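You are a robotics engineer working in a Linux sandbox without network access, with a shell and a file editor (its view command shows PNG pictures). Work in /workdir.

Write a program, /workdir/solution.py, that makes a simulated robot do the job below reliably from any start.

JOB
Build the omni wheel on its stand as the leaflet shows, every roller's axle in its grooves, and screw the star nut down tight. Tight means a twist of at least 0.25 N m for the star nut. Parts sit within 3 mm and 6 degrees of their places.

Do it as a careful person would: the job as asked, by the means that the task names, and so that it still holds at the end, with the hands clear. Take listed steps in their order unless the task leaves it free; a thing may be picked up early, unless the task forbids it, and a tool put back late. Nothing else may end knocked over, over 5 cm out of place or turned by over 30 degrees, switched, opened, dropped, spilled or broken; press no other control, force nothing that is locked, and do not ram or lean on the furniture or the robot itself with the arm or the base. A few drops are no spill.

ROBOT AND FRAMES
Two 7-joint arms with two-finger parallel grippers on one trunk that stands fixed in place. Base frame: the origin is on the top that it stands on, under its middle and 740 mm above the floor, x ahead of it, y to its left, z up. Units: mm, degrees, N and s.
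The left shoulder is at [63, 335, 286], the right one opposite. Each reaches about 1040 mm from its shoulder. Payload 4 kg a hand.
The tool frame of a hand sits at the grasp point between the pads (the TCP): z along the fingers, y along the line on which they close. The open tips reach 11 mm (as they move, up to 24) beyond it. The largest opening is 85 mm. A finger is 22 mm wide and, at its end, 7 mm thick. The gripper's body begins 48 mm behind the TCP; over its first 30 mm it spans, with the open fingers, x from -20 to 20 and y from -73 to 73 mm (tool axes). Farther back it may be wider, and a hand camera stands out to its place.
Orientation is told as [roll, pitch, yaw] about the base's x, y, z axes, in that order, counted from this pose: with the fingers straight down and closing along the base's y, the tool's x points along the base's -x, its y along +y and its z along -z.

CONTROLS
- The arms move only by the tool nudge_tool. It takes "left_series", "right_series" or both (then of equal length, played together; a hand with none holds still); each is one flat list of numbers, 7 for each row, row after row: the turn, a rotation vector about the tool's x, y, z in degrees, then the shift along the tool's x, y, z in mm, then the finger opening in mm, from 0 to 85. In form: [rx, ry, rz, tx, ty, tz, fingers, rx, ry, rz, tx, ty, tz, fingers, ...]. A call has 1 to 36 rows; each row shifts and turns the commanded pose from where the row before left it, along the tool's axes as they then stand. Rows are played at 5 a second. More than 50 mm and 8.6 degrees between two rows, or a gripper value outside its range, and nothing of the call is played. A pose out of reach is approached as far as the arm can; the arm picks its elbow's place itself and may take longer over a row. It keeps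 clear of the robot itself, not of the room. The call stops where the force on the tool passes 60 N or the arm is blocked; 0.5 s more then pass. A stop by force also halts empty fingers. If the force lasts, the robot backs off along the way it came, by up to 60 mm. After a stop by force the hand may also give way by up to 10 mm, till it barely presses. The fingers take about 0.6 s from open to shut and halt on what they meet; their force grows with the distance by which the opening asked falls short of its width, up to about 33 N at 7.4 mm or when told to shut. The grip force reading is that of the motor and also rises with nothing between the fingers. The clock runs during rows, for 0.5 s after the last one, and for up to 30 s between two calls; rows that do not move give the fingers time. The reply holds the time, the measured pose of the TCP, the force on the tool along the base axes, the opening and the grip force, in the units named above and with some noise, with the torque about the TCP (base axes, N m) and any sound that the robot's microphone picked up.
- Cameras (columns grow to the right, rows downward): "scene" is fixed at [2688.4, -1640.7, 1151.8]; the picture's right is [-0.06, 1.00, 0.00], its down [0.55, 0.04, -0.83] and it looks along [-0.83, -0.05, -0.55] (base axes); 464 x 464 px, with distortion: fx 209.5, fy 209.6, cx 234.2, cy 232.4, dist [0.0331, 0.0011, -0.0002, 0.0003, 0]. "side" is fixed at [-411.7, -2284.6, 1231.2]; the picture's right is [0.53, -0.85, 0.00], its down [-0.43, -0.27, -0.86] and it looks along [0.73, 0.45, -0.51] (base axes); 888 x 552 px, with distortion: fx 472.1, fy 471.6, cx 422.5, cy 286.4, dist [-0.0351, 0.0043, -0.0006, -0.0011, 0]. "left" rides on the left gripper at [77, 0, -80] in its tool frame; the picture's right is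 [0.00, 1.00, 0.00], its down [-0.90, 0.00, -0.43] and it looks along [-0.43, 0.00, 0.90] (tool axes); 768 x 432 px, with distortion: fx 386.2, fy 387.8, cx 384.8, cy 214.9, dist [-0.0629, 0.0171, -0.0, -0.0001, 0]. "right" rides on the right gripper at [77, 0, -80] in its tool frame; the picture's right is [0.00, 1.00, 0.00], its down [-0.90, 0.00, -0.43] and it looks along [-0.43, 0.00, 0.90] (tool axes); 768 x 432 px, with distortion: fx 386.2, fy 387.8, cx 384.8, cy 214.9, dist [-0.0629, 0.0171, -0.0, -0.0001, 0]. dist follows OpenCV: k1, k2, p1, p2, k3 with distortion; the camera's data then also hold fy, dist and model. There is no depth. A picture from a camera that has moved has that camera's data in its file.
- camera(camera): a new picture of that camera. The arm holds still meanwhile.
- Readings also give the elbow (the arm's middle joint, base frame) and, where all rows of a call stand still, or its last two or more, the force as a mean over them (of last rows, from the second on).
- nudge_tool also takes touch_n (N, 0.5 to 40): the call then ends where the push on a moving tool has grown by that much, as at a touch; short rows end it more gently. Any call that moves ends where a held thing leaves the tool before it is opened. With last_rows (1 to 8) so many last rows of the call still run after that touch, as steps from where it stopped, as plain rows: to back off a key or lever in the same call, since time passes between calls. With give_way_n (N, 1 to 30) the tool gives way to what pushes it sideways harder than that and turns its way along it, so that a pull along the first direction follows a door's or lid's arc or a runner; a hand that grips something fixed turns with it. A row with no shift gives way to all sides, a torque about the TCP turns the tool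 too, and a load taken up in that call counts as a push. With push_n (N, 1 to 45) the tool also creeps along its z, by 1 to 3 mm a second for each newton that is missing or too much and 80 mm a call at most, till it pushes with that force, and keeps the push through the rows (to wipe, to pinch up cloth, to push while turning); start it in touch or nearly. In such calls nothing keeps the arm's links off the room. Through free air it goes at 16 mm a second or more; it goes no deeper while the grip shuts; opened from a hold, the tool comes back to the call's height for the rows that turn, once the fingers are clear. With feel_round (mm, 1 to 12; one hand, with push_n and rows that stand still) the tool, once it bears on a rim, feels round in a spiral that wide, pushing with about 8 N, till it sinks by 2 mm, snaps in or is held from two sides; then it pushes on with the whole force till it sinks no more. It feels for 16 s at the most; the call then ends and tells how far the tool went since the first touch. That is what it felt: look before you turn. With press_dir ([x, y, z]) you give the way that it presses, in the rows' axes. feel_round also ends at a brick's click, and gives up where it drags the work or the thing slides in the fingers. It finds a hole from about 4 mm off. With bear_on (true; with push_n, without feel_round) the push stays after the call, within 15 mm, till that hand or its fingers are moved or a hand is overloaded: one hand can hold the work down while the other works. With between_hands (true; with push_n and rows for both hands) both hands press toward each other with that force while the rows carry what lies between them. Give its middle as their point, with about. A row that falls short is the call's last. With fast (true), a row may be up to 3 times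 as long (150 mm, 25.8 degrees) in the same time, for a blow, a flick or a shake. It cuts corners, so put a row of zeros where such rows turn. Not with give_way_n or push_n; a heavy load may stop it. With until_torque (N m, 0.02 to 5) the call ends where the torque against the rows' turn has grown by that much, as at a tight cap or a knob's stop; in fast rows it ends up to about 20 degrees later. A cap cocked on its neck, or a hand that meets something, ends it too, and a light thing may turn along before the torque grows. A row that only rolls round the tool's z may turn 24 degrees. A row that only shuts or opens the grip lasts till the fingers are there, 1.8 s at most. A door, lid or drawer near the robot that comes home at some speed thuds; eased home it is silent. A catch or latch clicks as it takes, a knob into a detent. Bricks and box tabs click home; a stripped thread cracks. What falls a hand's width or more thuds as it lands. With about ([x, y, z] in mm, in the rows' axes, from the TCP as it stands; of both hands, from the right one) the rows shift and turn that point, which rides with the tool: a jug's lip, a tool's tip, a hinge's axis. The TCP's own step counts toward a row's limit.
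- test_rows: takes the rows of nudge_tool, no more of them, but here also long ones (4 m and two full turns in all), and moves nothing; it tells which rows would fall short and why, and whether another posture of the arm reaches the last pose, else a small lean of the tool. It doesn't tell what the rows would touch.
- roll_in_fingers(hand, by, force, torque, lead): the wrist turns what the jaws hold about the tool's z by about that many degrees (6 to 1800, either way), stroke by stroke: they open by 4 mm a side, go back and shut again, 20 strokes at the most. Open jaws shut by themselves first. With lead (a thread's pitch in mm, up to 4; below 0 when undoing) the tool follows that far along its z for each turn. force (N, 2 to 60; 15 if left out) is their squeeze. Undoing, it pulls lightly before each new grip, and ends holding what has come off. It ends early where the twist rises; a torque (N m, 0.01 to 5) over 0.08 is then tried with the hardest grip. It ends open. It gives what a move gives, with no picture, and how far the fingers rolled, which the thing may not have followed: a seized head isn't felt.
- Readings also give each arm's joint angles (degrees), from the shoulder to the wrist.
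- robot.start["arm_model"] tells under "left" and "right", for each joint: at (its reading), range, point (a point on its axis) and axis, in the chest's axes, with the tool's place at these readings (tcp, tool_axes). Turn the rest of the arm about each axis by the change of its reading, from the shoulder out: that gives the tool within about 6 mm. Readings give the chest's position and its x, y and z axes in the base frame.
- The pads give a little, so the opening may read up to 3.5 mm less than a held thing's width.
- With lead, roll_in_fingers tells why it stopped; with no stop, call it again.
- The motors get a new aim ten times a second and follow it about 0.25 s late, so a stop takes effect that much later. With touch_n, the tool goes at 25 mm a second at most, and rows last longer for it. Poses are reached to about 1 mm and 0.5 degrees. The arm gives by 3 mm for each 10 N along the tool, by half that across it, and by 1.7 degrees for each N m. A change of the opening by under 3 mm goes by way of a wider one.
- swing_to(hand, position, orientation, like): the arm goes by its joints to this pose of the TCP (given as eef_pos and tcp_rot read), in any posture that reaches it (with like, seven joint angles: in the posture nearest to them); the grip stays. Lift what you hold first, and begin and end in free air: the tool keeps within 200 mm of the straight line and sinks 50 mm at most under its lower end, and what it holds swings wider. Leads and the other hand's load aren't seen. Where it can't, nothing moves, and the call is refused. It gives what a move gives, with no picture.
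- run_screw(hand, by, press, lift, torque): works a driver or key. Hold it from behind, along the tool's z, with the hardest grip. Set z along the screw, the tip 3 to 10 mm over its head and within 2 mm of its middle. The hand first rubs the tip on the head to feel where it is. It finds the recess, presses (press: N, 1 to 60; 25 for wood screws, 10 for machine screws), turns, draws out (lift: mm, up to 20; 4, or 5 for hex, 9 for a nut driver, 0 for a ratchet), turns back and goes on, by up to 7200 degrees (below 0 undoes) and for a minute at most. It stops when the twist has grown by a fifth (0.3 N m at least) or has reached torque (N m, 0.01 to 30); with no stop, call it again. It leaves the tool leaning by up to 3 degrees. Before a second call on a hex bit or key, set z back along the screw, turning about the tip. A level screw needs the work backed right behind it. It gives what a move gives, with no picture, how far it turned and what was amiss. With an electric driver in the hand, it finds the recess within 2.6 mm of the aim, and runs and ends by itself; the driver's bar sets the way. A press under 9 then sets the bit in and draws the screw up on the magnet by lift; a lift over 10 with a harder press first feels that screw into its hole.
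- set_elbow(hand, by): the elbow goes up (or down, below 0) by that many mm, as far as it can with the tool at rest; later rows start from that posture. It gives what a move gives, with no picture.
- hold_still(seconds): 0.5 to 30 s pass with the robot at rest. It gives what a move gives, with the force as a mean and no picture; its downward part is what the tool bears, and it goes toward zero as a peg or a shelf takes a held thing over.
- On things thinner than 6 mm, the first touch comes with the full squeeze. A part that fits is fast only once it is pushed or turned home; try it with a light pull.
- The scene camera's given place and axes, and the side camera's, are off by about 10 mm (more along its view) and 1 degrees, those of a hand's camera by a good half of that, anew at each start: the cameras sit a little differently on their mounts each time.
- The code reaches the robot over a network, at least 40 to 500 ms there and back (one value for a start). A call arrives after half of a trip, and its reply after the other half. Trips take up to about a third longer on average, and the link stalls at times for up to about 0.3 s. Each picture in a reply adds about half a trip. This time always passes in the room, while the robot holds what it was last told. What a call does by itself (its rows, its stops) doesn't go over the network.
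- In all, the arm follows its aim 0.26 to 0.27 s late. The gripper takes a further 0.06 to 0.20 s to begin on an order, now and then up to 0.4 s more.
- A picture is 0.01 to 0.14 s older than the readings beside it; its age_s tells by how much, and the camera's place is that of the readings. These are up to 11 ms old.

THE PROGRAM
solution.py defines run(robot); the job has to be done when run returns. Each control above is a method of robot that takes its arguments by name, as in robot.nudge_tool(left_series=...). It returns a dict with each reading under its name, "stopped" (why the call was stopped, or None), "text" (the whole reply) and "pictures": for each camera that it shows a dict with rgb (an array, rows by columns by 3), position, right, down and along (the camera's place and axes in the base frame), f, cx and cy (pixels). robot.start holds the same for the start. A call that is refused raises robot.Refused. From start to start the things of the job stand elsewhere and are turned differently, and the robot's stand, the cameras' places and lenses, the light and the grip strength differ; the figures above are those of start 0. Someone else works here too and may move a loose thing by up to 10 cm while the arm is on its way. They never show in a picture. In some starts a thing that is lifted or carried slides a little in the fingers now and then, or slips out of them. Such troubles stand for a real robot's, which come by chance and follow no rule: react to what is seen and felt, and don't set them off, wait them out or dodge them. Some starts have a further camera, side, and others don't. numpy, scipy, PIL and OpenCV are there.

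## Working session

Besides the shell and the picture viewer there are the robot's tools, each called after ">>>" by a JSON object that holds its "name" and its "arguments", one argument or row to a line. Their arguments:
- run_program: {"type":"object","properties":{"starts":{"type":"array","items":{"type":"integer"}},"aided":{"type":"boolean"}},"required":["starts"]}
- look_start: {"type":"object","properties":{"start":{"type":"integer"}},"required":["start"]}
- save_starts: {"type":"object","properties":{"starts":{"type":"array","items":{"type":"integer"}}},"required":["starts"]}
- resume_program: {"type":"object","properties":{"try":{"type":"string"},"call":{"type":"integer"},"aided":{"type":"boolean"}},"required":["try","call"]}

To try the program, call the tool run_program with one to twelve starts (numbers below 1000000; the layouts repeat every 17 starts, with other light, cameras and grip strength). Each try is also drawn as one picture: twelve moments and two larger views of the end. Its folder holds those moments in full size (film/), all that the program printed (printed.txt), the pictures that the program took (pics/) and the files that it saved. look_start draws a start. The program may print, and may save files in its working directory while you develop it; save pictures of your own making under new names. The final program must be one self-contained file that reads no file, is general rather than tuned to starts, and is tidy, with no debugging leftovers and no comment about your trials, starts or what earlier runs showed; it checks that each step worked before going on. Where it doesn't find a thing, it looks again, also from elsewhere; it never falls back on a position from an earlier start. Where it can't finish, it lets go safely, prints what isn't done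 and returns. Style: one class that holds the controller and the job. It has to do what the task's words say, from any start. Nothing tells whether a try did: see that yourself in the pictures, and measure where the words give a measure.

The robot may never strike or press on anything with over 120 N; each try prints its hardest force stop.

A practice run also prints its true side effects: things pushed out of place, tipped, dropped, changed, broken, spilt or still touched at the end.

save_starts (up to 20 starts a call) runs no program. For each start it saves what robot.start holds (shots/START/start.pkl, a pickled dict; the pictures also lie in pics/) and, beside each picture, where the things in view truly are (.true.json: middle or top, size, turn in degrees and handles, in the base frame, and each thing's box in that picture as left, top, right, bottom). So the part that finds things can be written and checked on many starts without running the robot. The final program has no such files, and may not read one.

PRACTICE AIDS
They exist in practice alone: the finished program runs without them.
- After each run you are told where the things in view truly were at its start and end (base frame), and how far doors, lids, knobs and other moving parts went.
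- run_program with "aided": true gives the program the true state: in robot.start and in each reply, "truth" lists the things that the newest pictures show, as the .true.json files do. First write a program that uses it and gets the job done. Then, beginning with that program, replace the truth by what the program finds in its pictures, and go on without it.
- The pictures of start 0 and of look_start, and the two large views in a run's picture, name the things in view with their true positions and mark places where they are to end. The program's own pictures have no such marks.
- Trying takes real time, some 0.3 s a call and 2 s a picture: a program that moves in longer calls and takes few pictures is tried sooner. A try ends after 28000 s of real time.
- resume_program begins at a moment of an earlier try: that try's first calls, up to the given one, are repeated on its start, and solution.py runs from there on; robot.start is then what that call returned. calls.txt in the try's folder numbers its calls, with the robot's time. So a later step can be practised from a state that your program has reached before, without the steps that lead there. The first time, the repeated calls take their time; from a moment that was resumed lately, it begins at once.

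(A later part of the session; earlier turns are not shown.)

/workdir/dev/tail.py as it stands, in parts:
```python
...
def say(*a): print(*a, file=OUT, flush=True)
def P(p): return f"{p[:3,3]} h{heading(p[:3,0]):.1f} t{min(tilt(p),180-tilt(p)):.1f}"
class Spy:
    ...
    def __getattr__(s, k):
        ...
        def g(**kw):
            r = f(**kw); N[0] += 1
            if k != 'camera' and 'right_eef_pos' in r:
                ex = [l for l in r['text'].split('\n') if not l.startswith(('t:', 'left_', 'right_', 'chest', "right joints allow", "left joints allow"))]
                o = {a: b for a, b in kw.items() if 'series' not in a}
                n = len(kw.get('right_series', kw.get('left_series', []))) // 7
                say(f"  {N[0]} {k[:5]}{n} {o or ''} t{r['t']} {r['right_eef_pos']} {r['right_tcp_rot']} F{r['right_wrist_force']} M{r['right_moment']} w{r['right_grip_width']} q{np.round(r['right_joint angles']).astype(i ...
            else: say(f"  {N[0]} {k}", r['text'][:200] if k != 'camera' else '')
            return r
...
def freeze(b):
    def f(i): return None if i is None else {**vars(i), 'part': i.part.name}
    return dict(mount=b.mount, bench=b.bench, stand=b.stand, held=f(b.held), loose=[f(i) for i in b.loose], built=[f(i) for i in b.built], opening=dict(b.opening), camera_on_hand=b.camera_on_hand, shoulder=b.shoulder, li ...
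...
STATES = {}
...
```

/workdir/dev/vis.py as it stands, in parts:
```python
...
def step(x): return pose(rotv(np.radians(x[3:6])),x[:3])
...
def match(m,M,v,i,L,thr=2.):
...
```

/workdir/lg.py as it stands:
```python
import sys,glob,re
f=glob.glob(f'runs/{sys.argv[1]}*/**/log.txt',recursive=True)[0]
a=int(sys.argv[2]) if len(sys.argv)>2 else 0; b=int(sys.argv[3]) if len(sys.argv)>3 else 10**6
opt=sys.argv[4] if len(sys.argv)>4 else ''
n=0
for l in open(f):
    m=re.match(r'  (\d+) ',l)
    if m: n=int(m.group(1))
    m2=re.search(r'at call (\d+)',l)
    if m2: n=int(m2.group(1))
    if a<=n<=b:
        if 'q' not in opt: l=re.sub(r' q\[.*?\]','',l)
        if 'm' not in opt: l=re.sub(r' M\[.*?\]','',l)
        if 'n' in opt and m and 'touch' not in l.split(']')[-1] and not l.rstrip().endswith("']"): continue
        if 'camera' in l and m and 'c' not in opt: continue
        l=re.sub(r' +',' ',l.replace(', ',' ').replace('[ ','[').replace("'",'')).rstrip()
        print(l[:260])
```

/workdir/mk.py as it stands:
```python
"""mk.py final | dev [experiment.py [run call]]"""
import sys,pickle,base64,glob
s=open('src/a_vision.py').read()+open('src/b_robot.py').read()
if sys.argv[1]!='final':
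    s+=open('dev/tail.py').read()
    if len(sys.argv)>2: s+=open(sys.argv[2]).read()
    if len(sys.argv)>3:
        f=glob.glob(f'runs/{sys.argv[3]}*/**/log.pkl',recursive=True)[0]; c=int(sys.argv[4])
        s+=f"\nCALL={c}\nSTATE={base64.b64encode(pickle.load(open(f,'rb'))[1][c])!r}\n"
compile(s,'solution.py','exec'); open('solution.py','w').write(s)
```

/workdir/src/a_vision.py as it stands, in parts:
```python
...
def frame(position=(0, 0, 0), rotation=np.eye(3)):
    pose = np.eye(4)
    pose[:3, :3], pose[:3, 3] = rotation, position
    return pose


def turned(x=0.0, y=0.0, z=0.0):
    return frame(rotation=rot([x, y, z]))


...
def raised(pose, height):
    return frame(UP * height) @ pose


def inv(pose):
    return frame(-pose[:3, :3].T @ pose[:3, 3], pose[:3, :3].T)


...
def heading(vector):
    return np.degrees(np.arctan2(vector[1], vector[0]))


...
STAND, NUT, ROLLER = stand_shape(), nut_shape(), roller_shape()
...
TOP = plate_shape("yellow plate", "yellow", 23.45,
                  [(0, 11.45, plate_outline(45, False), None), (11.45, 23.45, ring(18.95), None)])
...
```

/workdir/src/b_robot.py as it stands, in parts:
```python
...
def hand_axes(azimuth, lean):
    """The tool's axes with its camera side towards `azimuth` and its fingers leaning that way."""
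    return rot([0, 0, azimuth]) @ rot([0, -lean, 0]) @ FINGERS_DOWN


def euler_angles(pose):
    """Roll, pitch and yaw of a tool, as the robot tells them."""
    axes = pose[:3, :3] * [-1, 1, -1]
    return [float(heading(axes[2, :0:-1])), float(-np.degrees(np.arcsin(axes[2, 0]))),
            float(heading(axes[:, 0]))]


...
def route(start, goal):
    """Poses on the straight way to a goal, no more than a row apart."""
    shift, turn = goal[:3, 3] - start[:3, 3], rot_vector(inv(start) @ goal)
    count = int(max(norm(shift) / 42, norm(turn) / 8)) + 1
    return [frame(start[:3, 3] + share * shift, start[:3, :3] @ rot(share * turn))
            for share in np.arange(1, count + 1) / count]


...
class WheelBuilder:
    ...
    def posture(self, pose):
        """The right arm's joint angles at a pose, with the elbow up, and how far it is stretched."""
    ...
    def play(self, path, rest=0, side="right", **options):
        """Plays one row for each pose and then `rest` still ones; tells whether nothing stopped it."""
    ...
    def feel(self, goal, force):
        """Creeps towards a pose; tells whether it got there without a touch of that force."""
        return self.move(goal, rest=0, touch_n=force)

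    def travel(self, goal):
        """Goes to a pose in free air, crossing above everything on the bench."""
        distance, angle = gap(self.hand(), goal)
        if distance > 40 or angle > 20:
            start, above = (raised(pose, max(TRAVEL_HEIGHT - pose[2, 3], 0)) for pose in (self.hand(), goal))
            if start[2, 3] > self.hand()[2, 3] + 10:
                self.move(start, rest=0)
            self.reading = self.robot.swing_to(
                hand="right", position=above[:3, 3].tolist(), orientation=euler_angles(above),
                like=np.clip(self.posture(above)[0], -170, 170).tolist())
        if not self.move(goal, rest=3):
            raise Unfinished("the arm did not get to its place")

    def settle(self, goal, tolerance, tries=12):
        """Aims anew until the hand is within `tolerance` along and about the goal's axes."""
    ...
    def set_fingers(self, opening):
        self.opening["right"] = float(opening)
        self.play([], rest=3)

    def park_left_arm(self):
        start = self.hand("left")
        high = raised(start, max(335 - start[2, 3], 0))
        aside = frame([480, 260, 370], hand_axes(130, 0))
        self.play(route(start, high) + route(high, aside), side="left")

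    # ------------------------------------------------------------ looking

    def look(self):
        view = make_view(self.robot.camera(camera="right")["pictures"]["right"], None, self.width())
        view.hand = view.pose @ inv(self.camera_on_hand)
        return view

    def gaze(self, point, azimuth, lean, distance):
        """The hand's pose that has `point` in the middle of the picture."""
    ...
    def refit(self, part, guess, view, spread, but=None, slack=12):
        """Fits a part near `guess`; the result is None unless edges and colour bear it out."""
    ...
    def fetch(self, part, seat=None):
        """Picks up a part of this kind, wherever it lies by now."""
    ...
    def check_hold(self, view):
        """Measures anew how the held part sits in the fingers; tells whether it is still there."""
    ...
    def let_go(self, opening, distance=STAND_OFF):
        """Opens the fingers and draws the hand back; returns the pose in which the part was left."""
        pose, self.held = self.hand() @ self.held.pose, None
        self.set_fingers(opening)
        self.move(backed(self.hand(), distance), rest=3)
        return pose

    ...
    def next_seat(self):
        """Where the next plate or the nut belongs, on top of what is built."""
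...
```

```bash
cd /workdir; cat > sm.py <<'E'
"""compact summary of a run: notable lines only"""
import sys,glob,re,ast
for run in sys.argv[1:]:
  for f in sorted(glob.glob(f'runs/{run}*/log.txt')):
    print('==',f.split('/')[1]); step=''
    for l in open(f):
        if 'at call' in l: step=l.split(' at call')[0].replace("'",''); 
        m=re.match(r'  (\d+) (\w+) (\{.*?\})? *t([\d.]+) (\[.*?\]) (\[.*?\]) F(\[.*?\]) M(\[.*?\]) w([\d.]+) q(\[.*?\])(.*)',l)
        if m:
            F=ast.literal_eval(m.group(7)); q=ast.literal_eval(m.group(10)); rest=m.group(11).strip()
            if sum(x*x for x in F)>49 or (rest and not(step.startswith('add_plate') and 'changed by as much' in rest)) or abs(q[2])>30:
                print(m.group(1),step[:22],m.group(2),m.group(5),m.group(6),'F',F,'q',q,rest[:110])
        elif '-> False' in l or 'Error' in l or 'Unfinished' in l or 'Refused' in l: print(l.strip()[:150])
E
python3 sm.py 010 | sed 's/, / /g' | cut -c1-230 | head -70
```

```text
== 010_start0
1  nudge8 [464.3 -567.3 309.2] [0.0 0.0 0.0] F [0.3 -0.2 0.0] q [-7 24 37 79 -14 81 -136] stopped in row 7 (left hand): the arm was blocked (upper arm on something outside); the commanded pose is now 
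2 find_stand [] swing0 [527.3 -199.8 335.6] [-0.1 24.8 179.8] F [0.7 -0.1 -0.3] q [17 8 -4 98 12 51 -27] ['hardest press of base trunk or arm so far: 35 N' 'stops so far: 1']
3 find_stand [] nudge4 [527.2 -199.9 335.1] [-0.2 25.3 -179.7] F [0.5 0.2 -0.4] q [17 8 -4 98 12 50 -27] ['hardest press of base trunk or arm so far: 35 N' 'stops so far: 1']
5 find_stand [] swing0 [562.9 -133.7 233.7] [0.1 -0.1 -179.9] F [0.2 0.4 0.2] q [21 35 0 72 0 74 -21] ['hardest press of base trunk or arm so far: 35 N' 'stops so far: 1']
6 find_stand [] nudge4 [561.9 -134.9 233.5] [0.1 0.0 -179.9] F [0.1 0.0 0.2] q [21 34 0 72 0 73 -21] ['hardest press of base trunk or arm so far: 35 N' 'stops so far: 1']
8 find_stand [] swing0 [502.8 -180.6 224.7] [-0.1 0.0 79.9] F [0.7 -0.5 -0.4] q [21 25 3 89 -2 65 -117] ['hardest press of base trunk or arm so far: 35 N' 'stops so far: 1']
9 find_stand [] nudge4 [501.3 -179.4 210.7] [-0.1 0.0 79.9] F [0.6 0.2 0.4] q [19 26 1 91 0 63 -118] ['hardest press of base trunk or arm so far: 35 N' 'stops so far: 1']
11 find_stand [] nudge1 [500.5 -178.5 225.0] [-0.1 0.0 79.9] F [1.0 0.4 -0.9] q [20 25 1 90 0 65 -118] ['hardest press of base trunk or arm so far: 35 N' 'stops so far: 1']
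12 find_stand [] swing0 [515.4 -155.4 224.8] [0.0 19.7 -70.1] F [1.2 0.6 1.0] q [9 30 0 85 -20 70 109] ['hardest press of base trunk or arm so far: 35 N' 'stops so far: 1']
13 find_stand [] nudge4 [515.5 -155.1 209.6] [0.1 20.3 -70.0] F [-0.3 0.5 0.2] q [8 31 -1 86 -21 68 110] ['hardest press of base trunk or arm so far: 35 N' 'stops so far: 1']
15 survey [] nudge1 [515.0 -156.5 224.7] [0.1 20.2 -70.0] F [0.1 -0.2 0.4] q [8 30 -1 85 -21 70 110] ['hardest press of base trunk or arm so far: 35 N' 'stops so far: 1']
16 survey [] swing0 [527.1 -199.9 335.3] [0.1 25.2 -179.9] F [-0.3 0.3 -0.1] q [24 8 4 98 10 51 -26] ['hardest press of base trunk or arm so far: 35 N' 'stops so far: 1']
17 survey [] nudge4 [528.4 -199.8 334.3] [0.1 24.7 -179.9] F [-2.0 -0.4 0.9] q [24 8 4 98 10 51 -25] ['hardest press of base trunk or arm so far: 35 N' 'stops so far: 1']
19 survey [] swing0 [727.6 -200.4 334.8] [0.2 24.8 -179.9] F [0.0 0.5 -0.1] q [14 35 0 58 6 63 -15] ['hardest press of base trunk or arm so far: 35 N' 'stops so far: 1']
20 survey [] nudge4 [727.1 -199.4 336.2] [-0.2 25.1 180.0] F [-0.2 -0.2 -0.4] q [14 34 0 59 6 62 -15] ['hardest press of base trunk or arm so far: 35 N' 'stops so far: 1']
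22 survey [] swing0 [237.2 -209.8 334.9] [0.0 25.1 -179.8] F [0.2 0.1 0.7] q [73 -26 2 125 26 74 -76] ['hardest press of base trunk or arm so far: 35 N' 'stops so far: 1']
23 survey [] nudge4 [237.4 -209.7 335.0] [0.0 25.0 -179.9] F [0.7 0.4 -0.3] q [73 -26 2 125 26 74 -76] ['hardest press of base trunk or arm so far: 35 N' 'stops so far: 1']
25 fetch [orange plate ] swing0 [649.1 -315.9 224.8] [0.3 29.9 -110.3] F [-0.6 -0.2 0.4] q [-14 38 -1 75 -32 66 96] ['hardest press of base trunk or arm so far: 35 N' 'stops so far: 1']
26 fetch [orange plate ] nudge6 [649.1 -315.4 106.9] [0.2 29.9 -110.3] F [0.5 0.6 -0.8] q [-15 47 -2 82 -36 53 106] ['hardest press of base trunk or arm so far: 35 N' 'stops so far: 1']
28 grasp [orange plate ] nudge3 [660.2 -295.3 68.2] [0.3 30.1 -110.5] F [-0.9 0.0 -0.7] q [-14 51 -4 82 -37 48 107] ['hardest press of base trunk or arm so far: 35 N' 'stops so far: 1']
29 grasp [orange plate ] nudge1 [664.5 -277.6 34.5] [0.3 30.1 -110.5] F [-0.6 0.8 -0.3] q [-13 54 -5 83 -38 44 108] ['hardest press of base trunk or arm so far: 35 N' 'stops so far: 1']
30 grasp [orange plate ] nudge3 [664.3 -277.7 35.0] [0.0 30.0 -110.7] F [-1.1 0.1 3.8] q [-12 54 -5 82 -38 44 107] ['hardest press of base trunk or arm so far: 35 N' 'stops so far: 1']
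31 grasp [orange plate ] nudge7 [647.5 -319.4 127.0] [-0.1 30.0 -110.7] F [0.5 -0.6 -2.2] q [-15 45 -2 82 -35 55 104] ['hardest press of base trunk or arm so far: 35 N' 'stops so far: 1']
33 grasp [orange plate ] nudge3 [648.7 -319.8 225.2] [-0.1 30.1 -110.7] F [-0.1 -0.2 -0.9] q [-15 38 -1 74 -32 67 96] ['hardest press of base trunk or arm so far: 35 N' 'stops so far: 1']
34 grasp [orange plate ] swing0 [509.0 -143.4 225.2] [0.0 29.9 -89.9] F [1.1 0.9 -0.6] q [3 26 -2 96 -34 60 104] ['hardest press of base trunk or arm so far: 35 N' 'stops so far: 1']
35 grasp [orange plate ] nudge5 [508.4 -143.1 179.9] [-0.7 30.0 -90.3] F [0.0 -0.2 -1.8] q [2 30 -3 100 -36 54 108] ['hardest press of base trunk or arm so far: 35 N' 'stops so far: 1']
37 grasp [orange plate ] nudge2 [509.8 -144.3 169.8] [-0.1 30.0 -90.0] F [-0.2 0.6 -0.5] q [1 31 -4 101 -37 52 110] ['hardest press of base trunk or arm so far: 35 N' 'stops so far: 1']
38 grasp [orange plate ] nudge1 [510.0 -141.4 145.8] [-0.2 30.5 -90.0] F [-0.5 0.7 0.0] q [1 34 -5 102 -38 49 112] ['hardest press of base trunk or arm so far: 35 N' 'stops so far: 1']
39 grasp [orange plate ] nudge2 [510.5 -143.5 144.3] [-0.2 30.5 -90.0] F [0.5 -0.4 -1.6] q [0 34 -5 102 -38 49 112] ['hardest press of base trunk or arm so far: 35 N' 'stops so far: 1']
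40 grasp [orange plate ] nudge2 [509.6 -143.6 144.8] [-0.2 30.5 -90.0] F [0.1 0.0 0.0] q [0 34 -5 102 -38 49 113] ['hardest press of base trunk or arm so far: 35 N' 'stops so far: 1']
42 grasp [orange plate ] nudge1 [510.2 -144.0 133.9] [-0.1 30.0 -90.5] F [0.3 -0.1 -1.2] q [0 35 -5 103 -38 47 113] ['hardest press of base trunk or arm so far: 35 N' 'stops so far: 1']
44 grasp [orange plate ] nudge2 [510.3 -143.8 80.1] [-0.4 30.1 -90.0] F [-2.2 1.9 1.2] q [-1 41 -6 104 -42 41 119] ['hardest press of base trunk or arm so far: 35 N' 'stops so far: 1']
46 grasp [orange plate ] nudge1 [510.4 -143.8 67.3] [-0.1 30.1 -89.8] F [-2.5 3.3 7.1] q [-1 42 -7 105 -42 39 121] ['hardest press of base trunk or arm so far: 35 N' 'stops so far: 1']
48 let_go [74] nudge3 [510.4 -143.8 67.2] [-0.2 30.0 -89.9] F [-0.3 0.9 0.0] q [-1 42 -7 105 -42 39 121] ['hardest press of base trunk or arm so far: 35 N' 'stops so far: 1']
49 let_go [74] nudge6 [509.8 -185.9 134.0] [-0.1 30.0 -89.9] F [0.6 0.6 0.0] q [-5 35 -5 103 -37 50 117] ['hardest press of base trunk or arm so far: 35 N' 'stops so far: 1']
51 let_go [74] nudge3 [508.8 -188.4 226.8] [0.0 30.1 -90.0] F [-0.2 0.2 1.3] q [-4 26 -4 96 -33 62 108] ['hardest press of base trunk or arm so far: 35 N' 'stops so far: 1']
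52 let_go [74] swing0 [521.7 -170.5 225.2] [-0.1 25.2 -70.1] F [0.2 0.1 0.7] q [2 32 -3 83 -24 73 114] ['hardest press of base trunk or arm so far: 35 N' 'stops so far: 1']
53 let_go [74] nudge5 [523.0 -171.1 166.0] [0.2 24.7 -69.9] F [-0.1 -0.2 0.4] q [2 36 -3 88 -25 64 118] ['hardest press of base trunk or arm so far: 35 N' 'stops so far: 1']
55 let_go [74] nudge2 [522.5 -171.4 224.9] [0.3 24.6 -69.9] F [0.4 -1.0 -0.6] q [2 32 -3 84 -24 72 114] ['hardest press of base trunk or arm so far: 35 N' 'stops so far: 1']
56 let_go [74] swing0 [522.3 -133.5 225.1] [0.2 -0.1 -159.9] F [-0.3 0.0 0.2] q [24 30 1 82 0 69 -2] ['hardest press of base trunk or arm so far: 35 N' 'stops so far: 1']
57 let_go [74] nudge5 [522.1 -133.5 180.3] [-0.2 0.3 -159.9] F [-0.2 0.0 0.7] q [23 32 1 86 0 61 -2] ['hardest press of base trunk or arm so far: 35 N' 'stops so far: 1']
59 let_go [74] nudge2 [522.5 -132.6 225.3] [-0.2 0.3 -159.8] F [0.0 0.3 -0.8] q [23 30 0 82 0 68 -2] ['hardest press of base trunk or arm so far: 35 N' 'stops so far: 1']
60 let_go [74] swing0 [510.5 -151.6 224.7] [0.1 -0.1 89.9] F [0.6 0.0 0.7] q [22 28 2 86 -1 67 -111] ['hardest press of base trunk or arm so far: 35 N' 'stops so far: 1']
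61 let_go [74] nudge5 [510.2 -151.0 183.1] [0.1 -0.1 89.9] F [0.5 -0.2 0.2] q [23 30 2 90 -1 60 -111] ['hardest press of base trunk or arm so far: 35 N' 'stops so far: 1']
63 let_go [74] nudge1 [508.6 -150.8 227.1] [0.0 -0.1 89.9] F [1.0 -0.3 -0.8] q [23 27 2 86 -1 67 -111] ['hardest press of base trunk or arm so far: 35 N' 'stops so far: 1']
64 let_go [74] swing0 [499.1 -132.0 224.9] [0.1 -0.1 -30.0] F [0.9 -0.2 0.1] q [22 27 -3 86 1 66 125] ['hardest press of base trunk or arm so far: 35 N' 'stops so far: 1']
65 let_go [74] nudge5 [497.1 -130.8 183.0] [-0.1 0.1 -30.0] F [-0.5 0.4 0.9] q [22 30 -3 90 2 60 124] ['hardest press of base trunk or arm so far: 35 N' 'stops so far: 1']
67 fetch [roller] nudge2 [497.8 -130.1 225.6] [0.0 0.1 -30.0] F [1.2 0.1 -0.4] q [22 28 -4 86 2 67 124] ['hardest press of base trunk or arm so far: 35 N' 'stops so far: 1']
68 fetch [roller] swing0 [305.9 -129.8 225.4] [-1.3 0.1 -89.1] F [-0.1 -0.3 0.1] q [39 8 2 115 -1 59 54] ['hardest press of base trunk or arm so far: 35 N' 'stops so far: 1']
69 fetch [roller] nudge6 [307.6 -130.1 133.9] [-1.3 0.1 -89.1] F [-0.2 -0.4 -0.6] q [38 17 1 124 -2 40 54] ['hardest press of base trunk or arm so far: 35 N' 'stops so far: 1']
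71 grasp [roller ] nudge3 [305.8 -125.4 79.5] [0.7 -0.1 -90.2] F [-0.8 -0.2 0.5] q [41 24 1 128 0 27 50] ['hardest press of base trunk or arm so far: 35 N' 'stops so far: 1']
72 grasp [roller ] nudge1 [304.1 -126.4 45.9] [1.2 -0.1 -90.1] F [0.2 -0.4 -0.8] q [42 30 2 131 0 19 49] ['hardest press of base trunk or arm so far: 35 N' 'stops so far: 1']
73 grasp [roller ] nudge2 [305.4 -126.6 46.0] [1.2 -0.1 -90.7] F [0.5 0.6 0.5] q [42 30 2 131 0 19 49] ['hardest press of base trunk or arm so far: 35 N' 'stops so far: 1']
74 grasp [roller ] nudge2 [304.4 -126.3 44.9] [0.7 -0.2 -90.7] F [0.3 -0.4 0.3] q [41 30 1 130 0 19 49] ['hardest press of base trunk or arm so far: 35 N' 'stops so far: 1']
75 grasp [roller ] nudge3 [304.8 -126.2 44.9] [0.7 -0.1 -90.7] F [0.1 -0.3 0.7] q [41 30 1 130 0 19 49] ['hardest press of base trunk or arm so far: 35 N' 'stops so far: 1']
76 grasp [roller ] nudge7 [302.5 -127.3 152.4] [0.8 0.0 -90.2] F [0.5 -0.5 0.0] q [42 14 2 124 0 42 50] ['hardest press of base trunk or arm so far: 35 N' 'stops so far: 1']
78 grasp [roller ] nudge2 [302.3 -127.6 223.4] [0.8 0.0 -90.2] F [-0.6 0.7 -1.4] q [42 7 2 116 0 56 50] ['hardest press of base trunk or arm so far: 35 N' 'stops so far: 1']
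79 grasp [roller ] swing0 [509.1 -91.1 225.3] [0.7 -0.1 -89.7] F [0.3 -0.6 -1.0] q [29 30 1 81 0 68 62] ['hardest press of base trunk or arm so far: 35 N' 'stops so far: 1']
80 grasp [roller ] nudge6 [510.4 -89.5 122.3] [0.4 -0.1 -89.1] F [-0.7 0.4 -1.5] q [28 38 0 89 0 53 62] ['hardest press of base trunk or arm so far: 35 N' 'stops so far: 1']
82 grasp [roller ] nudge2 [510.2 -90.4 96.6] [0.4 -0.1 -89.2] F [0.1 0.0 -0.5] q [28 40 0 91 1 49 62] ['hardest press of base trunk or arm so far: 35 N' 'stops so far: 1']
83 grasp [roller ] nudge2 [508.5 -91.8 94.2] [0.4 -0.1 -89.2] F [-1.0 1.1 -0.8] q [28 40 0 91 1 49 62] ['hardest press of base trunk or arm so far: 35 N' 'stops so far: 1']
84 grasp [roller ] nudge2 [509.6 -90.6 94.3] [0.9 0.5 -89.2] F [0.2 0.3 0.2] q [28 40 0 92 0 48 63] ['hardest press of base trunk or arm so far: 35 N' 'stops so far: 1']
85 grasp [roller ] nudge1 [511.2 -91.8 81.7] [0.3 -0.1 -89.7] F [-1.0 0.3 2.4] q [28 41 0 91 1 47 62] stopped in row 1 (right hand): the held thing left the tool; the commanded pose is now the measured one ['hard
86 grasp [roller ] nudge2 [511.1 -91.8 81.6] [0.4 0.0 -89.7] F [-0.5 -0.2 6.0] q [28 41 0 91 1 47 62] ['hardest press of base trunk or arm so far: 35 N' 'stops so far: 1']
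87 grasp [roller ] nudge2 [511.1 -91.6 81.5] [0.5 -0.1 -89.2] F [-0.7 -0.8 8.6] q [28 41 0 91 1 47 62] ['hardest press of base trunk or arm so far: 35 N' 'stops so far: 1']
88 grasp [roller ] nudge2 [510.9 -91.6 81.5] [0.7 0.0 -89.2] F [-1.2 -0.9 12.5] q [28 41 0 92 1 47 62] ['hardest press of base trunk or arm so far: 35 N' 'stops so far: 1']
89 grasp [roller ] nudge2 [510.8 -91.5 81.5] [0.8 0.1 -89.2] F [-0.2 -1.2 13.4] q [28 41 0 92 1 46 62] ['hardest press of base trunk or arm so far: 35 N' 'stops so far: 1']
90 grasp [roller ] nudge2 [510.8 -91.5 81.4] [0.8 0.1 -89.3] F [-1.5 -1.8 20.1] q [28 41 0 92 1 46 62] ['hardest press of base trunk or arm so far: 35 N' 'stops so far: 1']
91 grasp [roller ] nudge2 [510.9 -91.4 81.3] [0.8 0.0 -89.3] F [-2.2 -2.9 23.4] q [28 41 0 92 1 47 62] ['hardest press of base trunk or arm so far: 35 N' 'stops so far: 1']Traceback (most recent call last):
  File "/workdir/sm.py", line 12, in <module>
    print(m.group(1),step[:22],m.group(2),m.group(5),m.group(6),'F',F,'q',q,rest[:110])
    ~~~~~^^^^^^^^^^^^^^^^^^^^^^^^^^^^^^^^^^^^^^^^^^^^^^^^^^^^^^^^^^^^^^^^^^^^^^^^^^^^^^
BrokenPipeError: [Errno 32] Broken pipe
```

```bash
cd /workdir; cat > sm.py <<'E'
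"""compact summary of a run: notable lines only"""
import sys,glob,re,ast
for run in sys.argv[1:]:
  for f in sorted(glob.glob(f'runs/{run}*/log.txt')):
    out=[]; step=''; press=''; last=-9
    for l in open(f):
        if 'at call' in l: step=l.split(' at call')[0].replace("'",'').replace('[','').replace(']','').replace(' plate','')
        m=re.match(r'  (\d+) (\w+) (\{.*?\})? *t([\d.]+) (\[.*?\]) (\[.*?\]) F(\[.*?\]) M(\[.*?\]) w([\d.]+) q(\[.*?\])(.*)',l)
        if m:
            F=ast.literal_eval(m.group(7)); q=ast.literal_eval(m.group(10)); rest=m.group(11).strip()
            p=re.search(r'hardest press[^:]*: (\d+)',rest); press=p.group(1) if p else press
            rest=re.sub(r"'(hardest press|stops so far)[^']*',? ?",'',rest).replace('[]','').strip()
            rest=re.sub(r'stopped in row \d+ \(right hand\): |; the commanded.*','',rest)
            if 'changed by as much' in rest: rest='' if sum(x*x for x in F)<150 else 'touch'
            if sum(x*x for x in F)>150 or rest or abs(q[2])>30:
                n=int(m.group(1))
                if n-last>1 or rest: out.append(f"{n} {step[:18]} {m.group(2)} {m.group(5)} F{F} {q if abs(q[2])>30 else ''} {rest[:110]}".replace(', ',' '))
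                last=n
        elif '-> False' in l or 'Error' in l or 'Unfinished' in l or 'Refused' in l: out.append(l.strip()[:150])
    print('==',f.split('/')[1],'press',press); print('\n'.join(out[:25]))
E
python3 sm.py 010; for s in 0 3 7 9; do grep mount runs/010_start$s/log.txt | awk 'NR==6||NR==14' | sed 's/d\[.*\] s/ s/'; done
```

```text
== 010_start0 press 35
1  nudge8 [464.3 -567.3 309.2] F[0.3 -0.2 0.0] [-7 24 37 79 -14 81 -136] stopped in row 7 (left hand): the arm was blocked (upper arm on something outside)
85 grasp roller  nudge1 [511.2 -91.8 81.7] F[-1.0 0.3 2.4]  the held thing left the tool
88 grasp roller  nudge2 [510.9 -91.6 81.5] F[-1.2 -0.9 12.5]  
grasp -> False
337 let_go 56 nudge6 [509.9 -97.0 181.0] F[-0.3 -0.6 0.6] [70 63 70 66 -24 91 -101] ['right hand out of reach approached as far as the arm can: row 3 (row 3: the arm would meet the other arm; s
== 010_start3 press 38
1  nudge11 [411.2 -496.2 331.8] F[-1.0 0.5 0.3] [12 13 47 91 -10 80 -144] stopped in row 10 (left hand): the arm was blocked (upper arm on something outside)
2 find_stand  swing0 [527.0 -199.2 335.8] F[0.5 1.0 -0.5]  ['the left upper arm leant on something up to 20 N' ]
3 find_stand  nudge4 [528.1 -199.4 335.2] F[-0.2 -0.1 -0.2]  ['the left upper arm leant on something up to 17 N' ]
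5 find_stand  swing0 [536.5 -288.3 225.4] F[-0.1 -0.3 -0.8]  ['the left upper arm leant on something up to 18 N' ]
6 find_stand  nudge4 [535.4 -288.3 226.6] F[-0.4 -0.2 0.8]  ['the left upper arm leant on something up to 18 N' ]
8 find_stand  swing0 [474.2 -332.4 224.8] F[-0.2 -0.7 -0.3]  ['the left upper arm leant on something up to 18 N' ]
9 find_stand  nudge4 [475.0 -332.6 206.9] F[0.1 0.0 0.5]  ['the left upper arm leant on something up to 18 N' ]
11 find_stand  nudge1 [474.1 -331.7 224.9] F[1.1 -0.4 -0.5]  ['the left upper arm leant on something up to 17 N' ]
12 find_stand  swing0 [498.6 -308.1 224.3] F[0.4 0.0 -0.3]  ['the left upper arm leant on something up to 17 N' ]
13 find_stand  nudge4 [499.3 -306.7 212.2] F[0.6 0.3 0.2]  ['the left upper arm leant on something up to 16 N' ]
15 survey  nudge1 [498.6 -306.5 223.8] F[-0.2 0.6 0.2]  ['the left upper arm leant on something up to 17 N' ]
16 survey  swing0 [526.8 -199.4 335.6] F[-0.5 -1.1 0.7]  ['the left upper arm leant on something up to 17 N' ]
17 survey  nudge4 [527.1 -199.7 335.5] F[-0.2 -0.2 -0.4]  ['the left upper arm leant on something up to 16 N' ]
19 survey  swing0 [727.7 -199.3 336.2] F[0.1 0.1 -0.1]  ['the left upper arm leant on something up to 17 N' ]
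20 survey  nudge4 [726.7 -199.3 335.1] F[-0.3 -0.2 0.1]  ['the left upper arm leant on something up to 17 N' ]
22 survey  swing0 [237.0 -208.7 336.1] F[0.1 0.7 -0.2]  ['the left upper arm leant on something up to 20 N' ]
23 survey  nudge4 [238.2 -209.7 336.1] F[-1.4 0.2 -0.1]  ['the left upper arm leant on something up to 17 N' ]
25 fetch orange  swing0 [689.5 -336.6 225.3] F[-0.2 -0.5 -0.6]  ['the left upper arm leant on something up to 17 N' ]
26 fetch orange  nudge6 [689.3 -337.6 109.6] F[-0.8 -0.2 -0.2]  ['the left upper arm leant on something up to 17 N' ]
28 grasp orange  nudge3 [686.5 -314.5 66.2] F[-0.1 0.7 0.4]  ['the left upper arm leant on something up to 17 N' ]
29 grasp orange  nudge1 [681.6 -297.0 36.9] F[-0.1 -0.2 1.0]  ['the left upper arm leant on something up to 17 N' ]
30 grasp orange  nudge3 [681.7 -297.3 37.2] F[-0.4 -0.9 1.7]  ['the left upper arm leant on something up to 16 N' ]
31 grasp orange  nudge7 [689.7 -342.0 132.8] F[0.1 0.4 -1.9]  ['the left upper arm leant on something up to 17 N' ]
33 grasp orange  nudge3 [690.1 -341.8 222.7] F[-0.8 0.4 -2.5]  ['the left upper arm leant on something up to 17 N' ]
34 grasp orange  swing0 [494.5 -296.2 225.0] F[1.0 0.1 0.0]  ['the left upper arm leant on something up to 17 N' ]
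== 010_start7 press 60
1  nudge10 [437.0 -449.7 349.1] F[0.5 0.2 0.7] [25 15 57 87 -13 84 -148] stopped in row 9 (left hand): the arm was blocked (upper arm on something outside)
Refused: it found no way there; nothing moved
== 010_start9 press 53
1  nudge8 [429.2 -457.1 251.2] F[-0.5 0.0 -0.2] [23 20 57 102 -18 68 -141] stopped in row 7 (left hand): the arm was blocked (upper arm on something outside)
grasp -> False
    fit stand [ 509.6 -137.8   -0.4] h0.1 t0.1  s0.92 mount [ 0.4 -2.2  5. ] [-0.37, 0.46, -0.2]
    fit stand [ 492.7 -290.5    1.4] h18.8 t0.1  s0.75 mount [ 3.4 -3.6 -8.2] [0.4, -0.07, -0.62]
    fit stand [490.4 -84.5  -0.7] h85.3 t0.3  s0.59 mount [ 1.4 -2.8 17.6] [-0.55, -0.34, -0.35]
    fit stand [515.5 -90.8  -0.4] h17.1 t0.2  s0.82 mount [ -4.8  -2.8 -11.9] [-0.62, 0.27, -0.54]
```

```bash
cd /workdir; sed -i "s/rest=re.sub(r\"'(hardest press|stops so far)/rest=re.sub(r\"'(hardest press|stops so far|the left upper)/" sm.py; sed -i "s/^        l=re.sub(r' +'/        l=re.sub(r\"'(hardest press|stops so far|the left upper)[^']*',? ?\",'',l).replace('[]','').replace('stopped in row 1 (right hand): ',''); l=re.sub('; the commanded.*','',l)\n        l=re.sub(r' +'/" lg.py; python3 sm.py 010_start3;  for s in 0 3 7 9; do grep mount runs/010_start$s/log.txt | tail -1 | sed 's/d\[.*\] s/ s/'; done; python3 lg.py 010_start0 79 102 | cut -c1-140; python3 lg.py 010_start7 49 55 q | head -4
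```

```text
== 010_start3 press 38
1  nudge11 [411.2 -496.2 331.8] F[-1.0 0.5 0.3] [12 13 47 91 -10 80 -144] stopped in row 10 (left hand): the arm was blocked (upper arm on something outside)
    fit orange plate [ 510.3 -138.3   42.3] h90.2 t0.1  s0.90 mount [ 0.4 -2.6  4.1] [-0.49, 0.47, -0.23]
    fit orange plate [ 492.3 -290.4   41.8] h18.9 t0.1  s0.94 mount [ 3.6 -4.2 -7.1] [0.32, -0.08, -0.7]
    fit stand [490.5 -84.4  -1. ] h85.8 t0.2  s0.71 mount [ 0.7 -1.2 17.8] [-0.19, -0.19, -0.8]
    fit orange plate [515.4 -90.6  41.6] h106.2 t0.1  s0.91 mount [ -4.2  -3.2 -12.6] [-0.66, 0.11, 0.39]
 79 swing0 {hand: right position: [509.1234739357628 -90.77205721761098 225.0] orientation: [0.5145913281981986 -0.0014276858081577965 -89.4
 80 nudge6 t178.1 [510.4 -89.5 122.3] [0.4 -0.1 -89.1] F[-0.7 0.4 -1.5] w61.9
 fit roller [510.4 -90.4 107. ] h90.4 t0.3 d[0.1 0. 0.1][0.1 -0. -0.2] s0.84
 fit orange plate [510.3 -138.3 42.2] h90.2 t0.0 d[-0. -0. -0.1][0.1 -0. 0. ] s0.76
 82 nudge2 t179.3 [510.2 -90.4 96.6] [0.4 -0.1 -89.2] F[0.1 0.0 -0.5] w61.9
 83 nudge2 t180.3 [508.5 -91.8 94.2] [0.4 -0.1 -89.2] F[-1.0 1.1 -0.8] w61.9
 84 nudge2 t181.3 [509.6 -90.6 94.3] [0.9 0.5 -89.2] F[0.2 0.3 0.2] w61.9
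 85 nudge1 {touch_n: 5} t182.7 [511.2 -91.8 81.7] [0.3 -0.1 -89.7] F[-1.0 0.3 2.4] w44.1 the held thing left the tool
 86 nudge2 t183.6 [511.1 -91.8 81.6] [0.4 0.0 -89.7] F[-0.5 -0.2 6.0] w44.1
 87 nudge2 t184.6 [511.1 -91.6 81.5] [0.5 -0.1 -89.2] F[-0.7 -0.8 8.6] w44.1
 88 nudge2 t185.6 [510.9 -91.6 81.5] [0.7 0.0 -89.2] F[-1.2 -0.9 12.5] w44.1
 89 nudge2 t186.5 [510.8 -91.5 81.5] [0.8 0.1 -89.2] F[-0.2 -1.2 13.4] w44.1
 90 nudge2 t187.5 [510.8 -91.5 81.4] [0.8 0.1 -89.3] F[-1.5 -1.8 20.1] w44.1
 91 nudge2 t188.5 [510.9 -91.4 81.3] [0.8 0.0 -89.3] F[-2.2 -2.9 23.4] w44.1
 92 nudge2 t189.4 [510.8 -91.4 81.3] [0.9 0.1 -89.3] F[-2.4 -3.7 26.0] w44.1
 93 nudge2 t190.4 [510.9 -91.4 81.2] [0.9 0.1 -89.4] F[-1.8 -3.5 31.3] w44.1
 94 nudge2 t191.4 [511.2 -91.3 81.0] [1.0 0.1 -89.4] F[-3.0 -4.4 32.4] w44.1
 95 nudge2 t192.3 [511.3 -91.1 81.0] [0.8 -0.3 -89.5] F[-1.7 -3.5 34.0] w44.1
 96 nudge2 t193.3 [511.3 -91.1 80.9] [0.7 -0.3 -89.3] F[-3.2 -4.6 35.2] w44.1
 97 nudge2 t194.3 [511.2 -91.3 80.9] [0.8 0.2 -89.3] F[-0.3 -5.1 35.7] w44.1
let_go [70 70] at call 98
 99 nudge3 t196.9 [510.7 -91.3 81.5] [0.8 0.2 -89.3] F[0.0 0.1 0.4] w69.9
 100 nudge5 t198.5 [505.1 -92.4 130.9] [-0.2 0.1 -89.3] F[-0.2 0.4 -0.3] w69.9
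 fit roller [510. -89.5 61.1] h90.0 t0.1 d[2.6 0.1 6.6][-0.1 -0. -0.2] s0.84
add_roller [orange plate 90] at call 101
fetch [roller] at call 101
 102 nudge3 t202.1 [505.4 -90.2 222.9] [-0.1 0.2 -89.3] F[0.0 0.0 -0.1] w76.2
 49 nudge7 t150.7 [509.8 -358.3 115.2] [0.0 30.0 -83.2] F[0.3 0.3 -1.5] w60.3 q[-23 41 -3 93 -28 64 134]
 fit orange plate [508.8 -352.3 90.4] h7.1 t0.3 d[0.3 0.2 0.2][0. -0.1 0.4] s0.99
grasp -> True
 51 nudge3 t152.4 [509.8 -358.2 226.0] [0.0 30.0 -83.2] F[0.1 -0.5 -1.3] w60.3 q[-22 32 -1 86 -26 78 127]
```

```bash
cd /workdir; for s in 0 3 9; do echo start $s; grep -A4 'let_go \[70' runs/010_start$s/log.txt | grep 'fit roller' | sed 's/.* d\[/d[/' | tr -s ' ' | paste - - ; done; grep -n -B12 'grasp -> False' runs/010_start0/log.txt | grep 'fit\|nudge' | cut -c1-130; grep -n -B4 'grasp -> False' runs/010_start9/log.txt | grep 'fit\|nudge' | cut -c1-130;  python3 ov.py 010_start0 101 98:roller 2>&1 | tail -1; grep -A3 'let_go \[70' runs/010_start0/log.txt | grep camera | tr -d '\n'
```

```text
start 0
d[2.6 0.1 6.6][-0.1 -0. -0.2] s0.84	d[ 0.9 -0. 6.2][ 0.7 0. -0.3] s0.73
d[ 1.6 -0. 7. ][-0.4 0. -0.6] s0.75	d[1.6 0. 7.6][ 0.3 -0. -0.4] s0.94
d[ 1.3 -0. 6.7][ 1.6 0. -0.1] s0.87	d[ 2.4 -0.1 8. ][ 0. -0. 1.5] s0.75
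d[ 1.8 -0. 6.8][0.1 0. 0.6] s0.79	d[2.2 0. 8. ][-0.2 -0. 0.1] s0.81
start 3
d[ 1.4 -0. 5.2][-0.8 -0. 0.6] s0.88	d[ 1.7 -0.3 5.1][ 0.1 0. -0. ] s0.70
d[ 1.3 -0.3 4.3][ 0.9 0. -0.8] s0.88	d[ 2.5 -0.5 6.9][-0.4 0. -0.1] s0.86
d[ 3. -0.2 7.4][-2.2 0. -0.4] s0.86	d[ 1.4 -0.2 4.6][-0.2 0. -0.1] s0.80
d[ 3.3 -0.4 7.5][-1.2 0. -0.9] s0.74	d[ 3.1 -0.3 7.4][-0.1 0. -0. ] s0.85
start 9
d[2.6 0.4 8.3][ 0.5 -0. -0.7] s0.83	d[2.6 0.2 8.7][0.4 0. 0.6] s0.94
d[ 1.7 -0.1 6.9][-0.6 0. 0.1] s0.83	d[2.1 0.3 7.7][-0.6 0. 0.7] s0.92
d[2.9 0.3 8.6][0.7 0. 0.7] s0.81	d[1.6 0.4 6.6][-0.9 0. -0. ] s0.87
d[2.9 0.8 8.8][0.9 0. 0.3] s0.90	d[1.7 0.5 6.2][-0.9 -0. 0.4] s0.89
278-  170 nudge6  t327.5 [692.2, -108.9, 132.9] [0.1, 10.4, 126.8] F[0.1, 1.0, 0.3] M[0.04, 0.02, -0.02] w74.1 q[24, 57, 2, 48, 9,
280-    fit white plate [ 703.2 -122.4   10.1] h81.9 t0.1 d[0.4 0.1 0.3][ 0.1 -0.1  0. ] s0.96
282-  172 nudge3  t329.0 [698.6, -117.2, 84.6] [0.1, 10.0, 126.8] F[0.1, 0.7, -1.1] M[0.0, 0.02, 0.03] w74.1 q[24, 60, 2, 50, 9, 6
283-  173 nudge1 {'touch_n': 6} t330.9 [701.7, -120.1, 51.8] [0.0, 10.0, 126.7] F[0.5, -0.3, 0.0] M[-0.01, 0.01, 0.02] w74.1 q[23,
284-  174 nudge2  t331.9 [701.5, -119.9, 51.0] [0.0, 10.0, 127.3] F[-0.3, -0.3, -0.1] M[-0.01, 0.03, 0.03] w74.1 q[23, 62, 2, 52, 
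285-  175 nudge2  t332.9 [702.5, -121.1, 50.8] [0.0, 10.0, 127.3] F[0.8, 0.0, -0.4] M[0.0, 0.05, -0.02] w74.1 q[23, 62, 2, 52, 9, 
286-  176 nudge3  t334.6 [702.6, -120.9, 50.7] [0.0, 10.0, 126.9] F[0.0, -0.6, -0.1] M[0.01, 0.02, 0.0] w0.1 q[23, 62, 2, 51, 8, 6
287-  177 nudge3  t336.4 [702.7, -120.9, 50.6] [0.0, 10.0, 126.9] F[-0.7, -0.4, -1.0] M[-0.03, 0.0, 0.01] w74.6 q[23, 62, 2, 51, 8
288-  178 nudge5  t338.0 [692.6, -108.7, 131.0] [0.1, 10.4, 126.9] F[0.1, -0.4, 0.3] M[-0.02, 0.02, 0.01] w74.6 q[25, 57, 3, 48, 8
238-  142 nudge2  t282.3 [196.5, -94.7, 52.6] [8.6, 9.6, 98.8] F[-0.4, 0.3, 0.3] M[-0.01, 0.0, 0.03] w75.8 q[57, 32, -2, 126, 1, 3
239-  143 nudge3  t283.9 [198.9, -93.4, 54.3] [8.1, 9.5, 98.6] F[4.4, 1.1, 4.4] M[0.01, -0.2, -0.01] w53.5 q[57, 31, -2, 126, 1, 3
240-  144 nudge3  t285.9 [199.0, -93.2, 54.2] [8.3, 9.6, 98.8] F[0.3, 0.1, 0.2] M[0.01, 0.01, -0.01] w75.3 q[57, 31, -2, 125, 1, 3
241-  145 nudge4  t287.3 [204.1, -84.2, 133.5] [9.0, 9.6, 98.9] F[-0.5, 0.9, 0.1] M[-0.01, 0.01, -0.02] w76.0 q[57, 22, -2, 119, 0
IndexError: list index out of range
  101 camera   121 camera   142 camera   167 camera   237 camera   260 camera   283 camera   308 camera 
```

```bash
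cd /workdir; python3 lg.py 010_start9 134 141 c | grep 'fit\|camera' | cut -c1-120; python3 ov.py 010_start0 101 121 260 r010_start3 $(grep -A3 'let_go \[70' runs/010_start3/log.txt | grep camera | awk 'NR==1||NR==6{print $1}') r010_start9 $(python3 lg.py 010_start9 134 141 c | grep camera | awk '{print $1}' | tail -1) && echo ok
```

```text
 135 camera
 fit roller [529.5 -136.9 61.4] h-73.5 t0.6 d[1.7 -0.1 6.9][-0.6 0. 0.1] s0.83
 139 camera
 fit roller [195.3 -96.6 39.3] h97.3 t8.6 d[4. 4.3 -6.6][7.9 -0. 3.4] s0.64
ok
```

View /workdir/view/a.png

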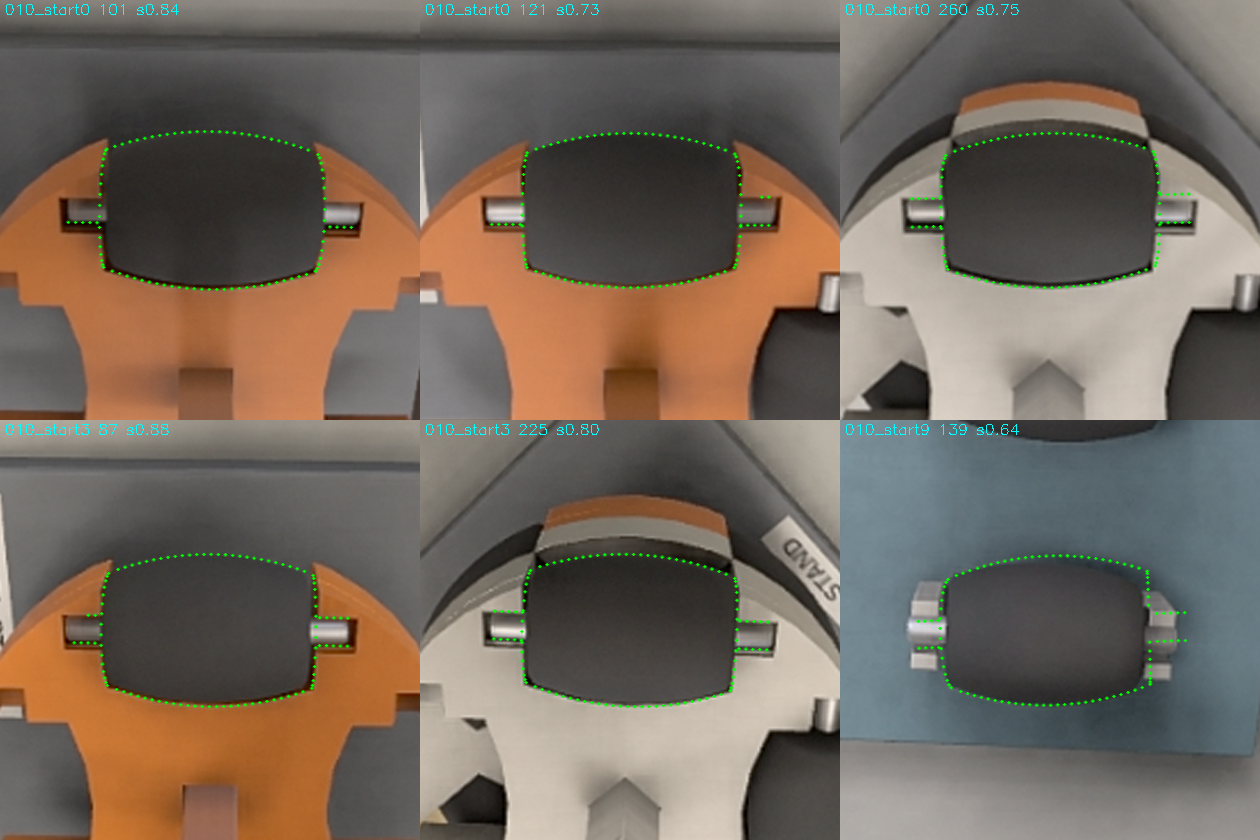

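```bash
cd /workdir; python3 - <<'E'
s=open('src/b_robot.py').read()
a=s.index('    def park_left_arm'); b=s.index('    # ------------------------------------------------------------ looking')
s=s[:a]+'''    def park_left_arm(self):
        """Takes the left hand over the leaflet, its elbow upright and so clear of the wall."""
        start, mirror = self.hand("left"), np.diag([1.0, -1.0, 1.0, 1.0])
        self.play(route(start, raised(start, max(335 - start[2, 3], 0))), side="left")
        aside = frame([480, 250, 380], hand_axes(170, 0))
        self.swing(aside, self.posture(mirror @ aside @ mirror)[0], "left")

'''+s[b:]
s=s.replace('''            self.reading = self.robot.swing_to(
                hand="right", position=above[:3, 3].tolist(), orientation=euler_angles(above),
                like=np.clip(self.posture(above)[0], -170, 170).tolist())
''','''            self.swing(above, self.posture(above)[0])
''')
s=s.replace('''    def travel(self''','''    def swing(self, goal, joints, side="right"):
        self.reading = self.robot.swing_to(hand=side, position=goal[:3, 3].tolist(),
                                           orientation=euler_angles(goal),
                                           like=np.clip(joints, -170, 170).tolist())

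    def travel(self''')
open('src/b_robot.py','w').write(s)
s=open('dev/tail.py').read()
s=s.replace("if 'series' not in a}","if 'series' not in a and k != 'swing_to'}")
open('dev/tail.py','w').write(s)
E
grep 'at call' runs/010_start0/log.txt | tail -2
cat > dev/e2.py <<'E'
def main(b):
    aside = frame([480, 250, 380], hand_axes(170, 0)); mirror=np.diag([1.0, -1.0, 1.0, 1.0])
    b.swing(aside, b.posture(mirror @ aside @ mirror)[0], "left"); say(b.reading['left_joint angles'],b.reading['left_elbow'])
    seat=b.next_seat(); b.let_go(56); b.built.append(Record(part=TOP,pose=b.refit(TOP,seat,b.look(),[1,1,4,2,2,3]).pose))
    b.fetch(NUT); say('held',P(b.held.pose))
    axis=b.built[-1].pose
    def hand_for(z,az=150):
        h=frame([*axis[:2,3],z])@turned(z=0)@inv(b.held.pose)
        return frame([*axis[:2,3],z])@turned(z=az-heading(h[:3,0]))@inv(b.held.pose)
    b.travel(hand_for(155)); b.check_hold(b.look()); b.settle(hand_for(143),[.5,.5,1,.6,.6,3]); b.look()
    b.feel(hand_for(125),4); say('nut',P(b.hand()@b.held.pose)); b.check_hold(b.look())
    STATES[N[0]]=pickle.dumps(freeze(b)); say('STATE',N[0])
    for k in range(5):
        h=b.hand(); b.play([h@turned(z=a) for a in (20,40,60)],rest=1,push_n=4,until_torque=.3); say('nut',P(b.hand()@b.held.pose))
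    b.check_hold(b.look()); b.set_fingers(56); r=b.refit(NUT,b.hand()@b.held.pose,b.look(),[2,2,3,3,3,5])
    STATES[N[0]]=pickle.dumps(freeze(b)); say('STATE',N[0])
E
python3 mk.py dev dev/e2.py 010_start0 $(grep 'at call' runs/010_start0/log.txt | tail -1 | awk '{print $NF}')
```

```text
grasp ['yellow plate', ''] at call 312
let_go [56] at call 335
```

>>> {"name": "resume_program", "arguments": {
  "try": "010_start0",
  "call": 335
}}

```text
start 0: the program ran to its end; ended at 637 s after 35 calls; force stops 0; side effects: none; picture: runs/011_start0/film.png
truly, at the start (base frame, mm): wheel stand middle [510.0, -138.0, 69.0], turned 0.0 degrees; rubber roller middle [204.0, -125.0, 29.0], turned -1.0 degrees; rubber roller middle [202.0, -185.0, 29.0], turned -1.0 degrees; rubber roller middle [201.0, -245.0, 29.0], turned -1.0 degrees; rubber roller middle [199.0, -305.0, 29.0], turned -1.0 degrees; rubber roller middle [306.0, -128.0, 29.0], turned -1.0 degrees; rubber roller middle [304.0, -188.0, 29.0], turned -1.0 degrees; rubber roller middle [303.0, -248.0, 29.0], turned -1.0 degrees; rubber roller middle [301.0, -308.0, 29.0], turned -1.0 degrees; wheel plate middle [667.0, -272.0, 19.0], turned -21.0 degrees; wheel plate middle [703.0, -122.0, 28.0], turned -8.0 degrees; wheel plate middle [888.0, -227.0, 22.0], turned -23.0 degrees; star nut middle [516.0, -298.0, 10.0], turned 107.0 degrees; omni wheel leaflet middle [452.0, 105.0, 133.0], turned 9.0 degrees; omni wheel parts board middle [776.0, -200.0, 5.0], turned -2.0 degrees
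truly, at the end (base frame, mm): wheel stand middle [510.0, -138.0, 69.0], turned 0.0 degrees; rubber roller middle [542.0, -105.0, 92.0], turned 135.0 degrees; rubber roller middle [477.0, -105.0, 92.0], turned -135.0 degrees; rubber roller middle [478.0, -170.0, 92.0], turned -45.0 degrees; rubber roller middle [543.0, -170.0, 92.0], turned 45.0 degrees; rubber roller middle [510.0, -92.0, 56.0], turned 0.0 degrees; rubber roller middle [510.0, -184.0, 56.0], turned 0.0 degrees; rubber roller middle [463.0, -139.0, 56.0], turned -90.0 degrees; rubber roller middle [557.0, -138.0, 56.0], turned 90.0 degrees; wheel plate middle [510.0, -138.0, 51.0], turned 0.0 degrees; wheel plate middle [510.0, -138.0, 78.0], turned -90.0 degrees; wheel plate middle [510.0, -138.0, 108.0], turned -90.0 degrees; star nut middle [510.0, -138.0, 136.0], turned 30.0 degrees; omni wheel leaflet middle [452.0, 105.0, 133.0], turned 9.0 degrees; omni wheel parts board middle [251.0, -216.0, 16.0], turned -1.0 degrees; omni wheel parts board middle [776.0, -200.0, 5.0], turned -2.0 degrees
truly, parts that move: brown mailer left lid wing turns from 90 (shut) to 0 (open) degrees: 0 at the start, 0 to 0 on the way, 0 at the end; brown mailer left front ear turns from 90 (shut) to 0 (open) degrees: -0 at the start, -0 to -0 on the way, -0 at the end
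calls 370 real 258 cpu 3
```

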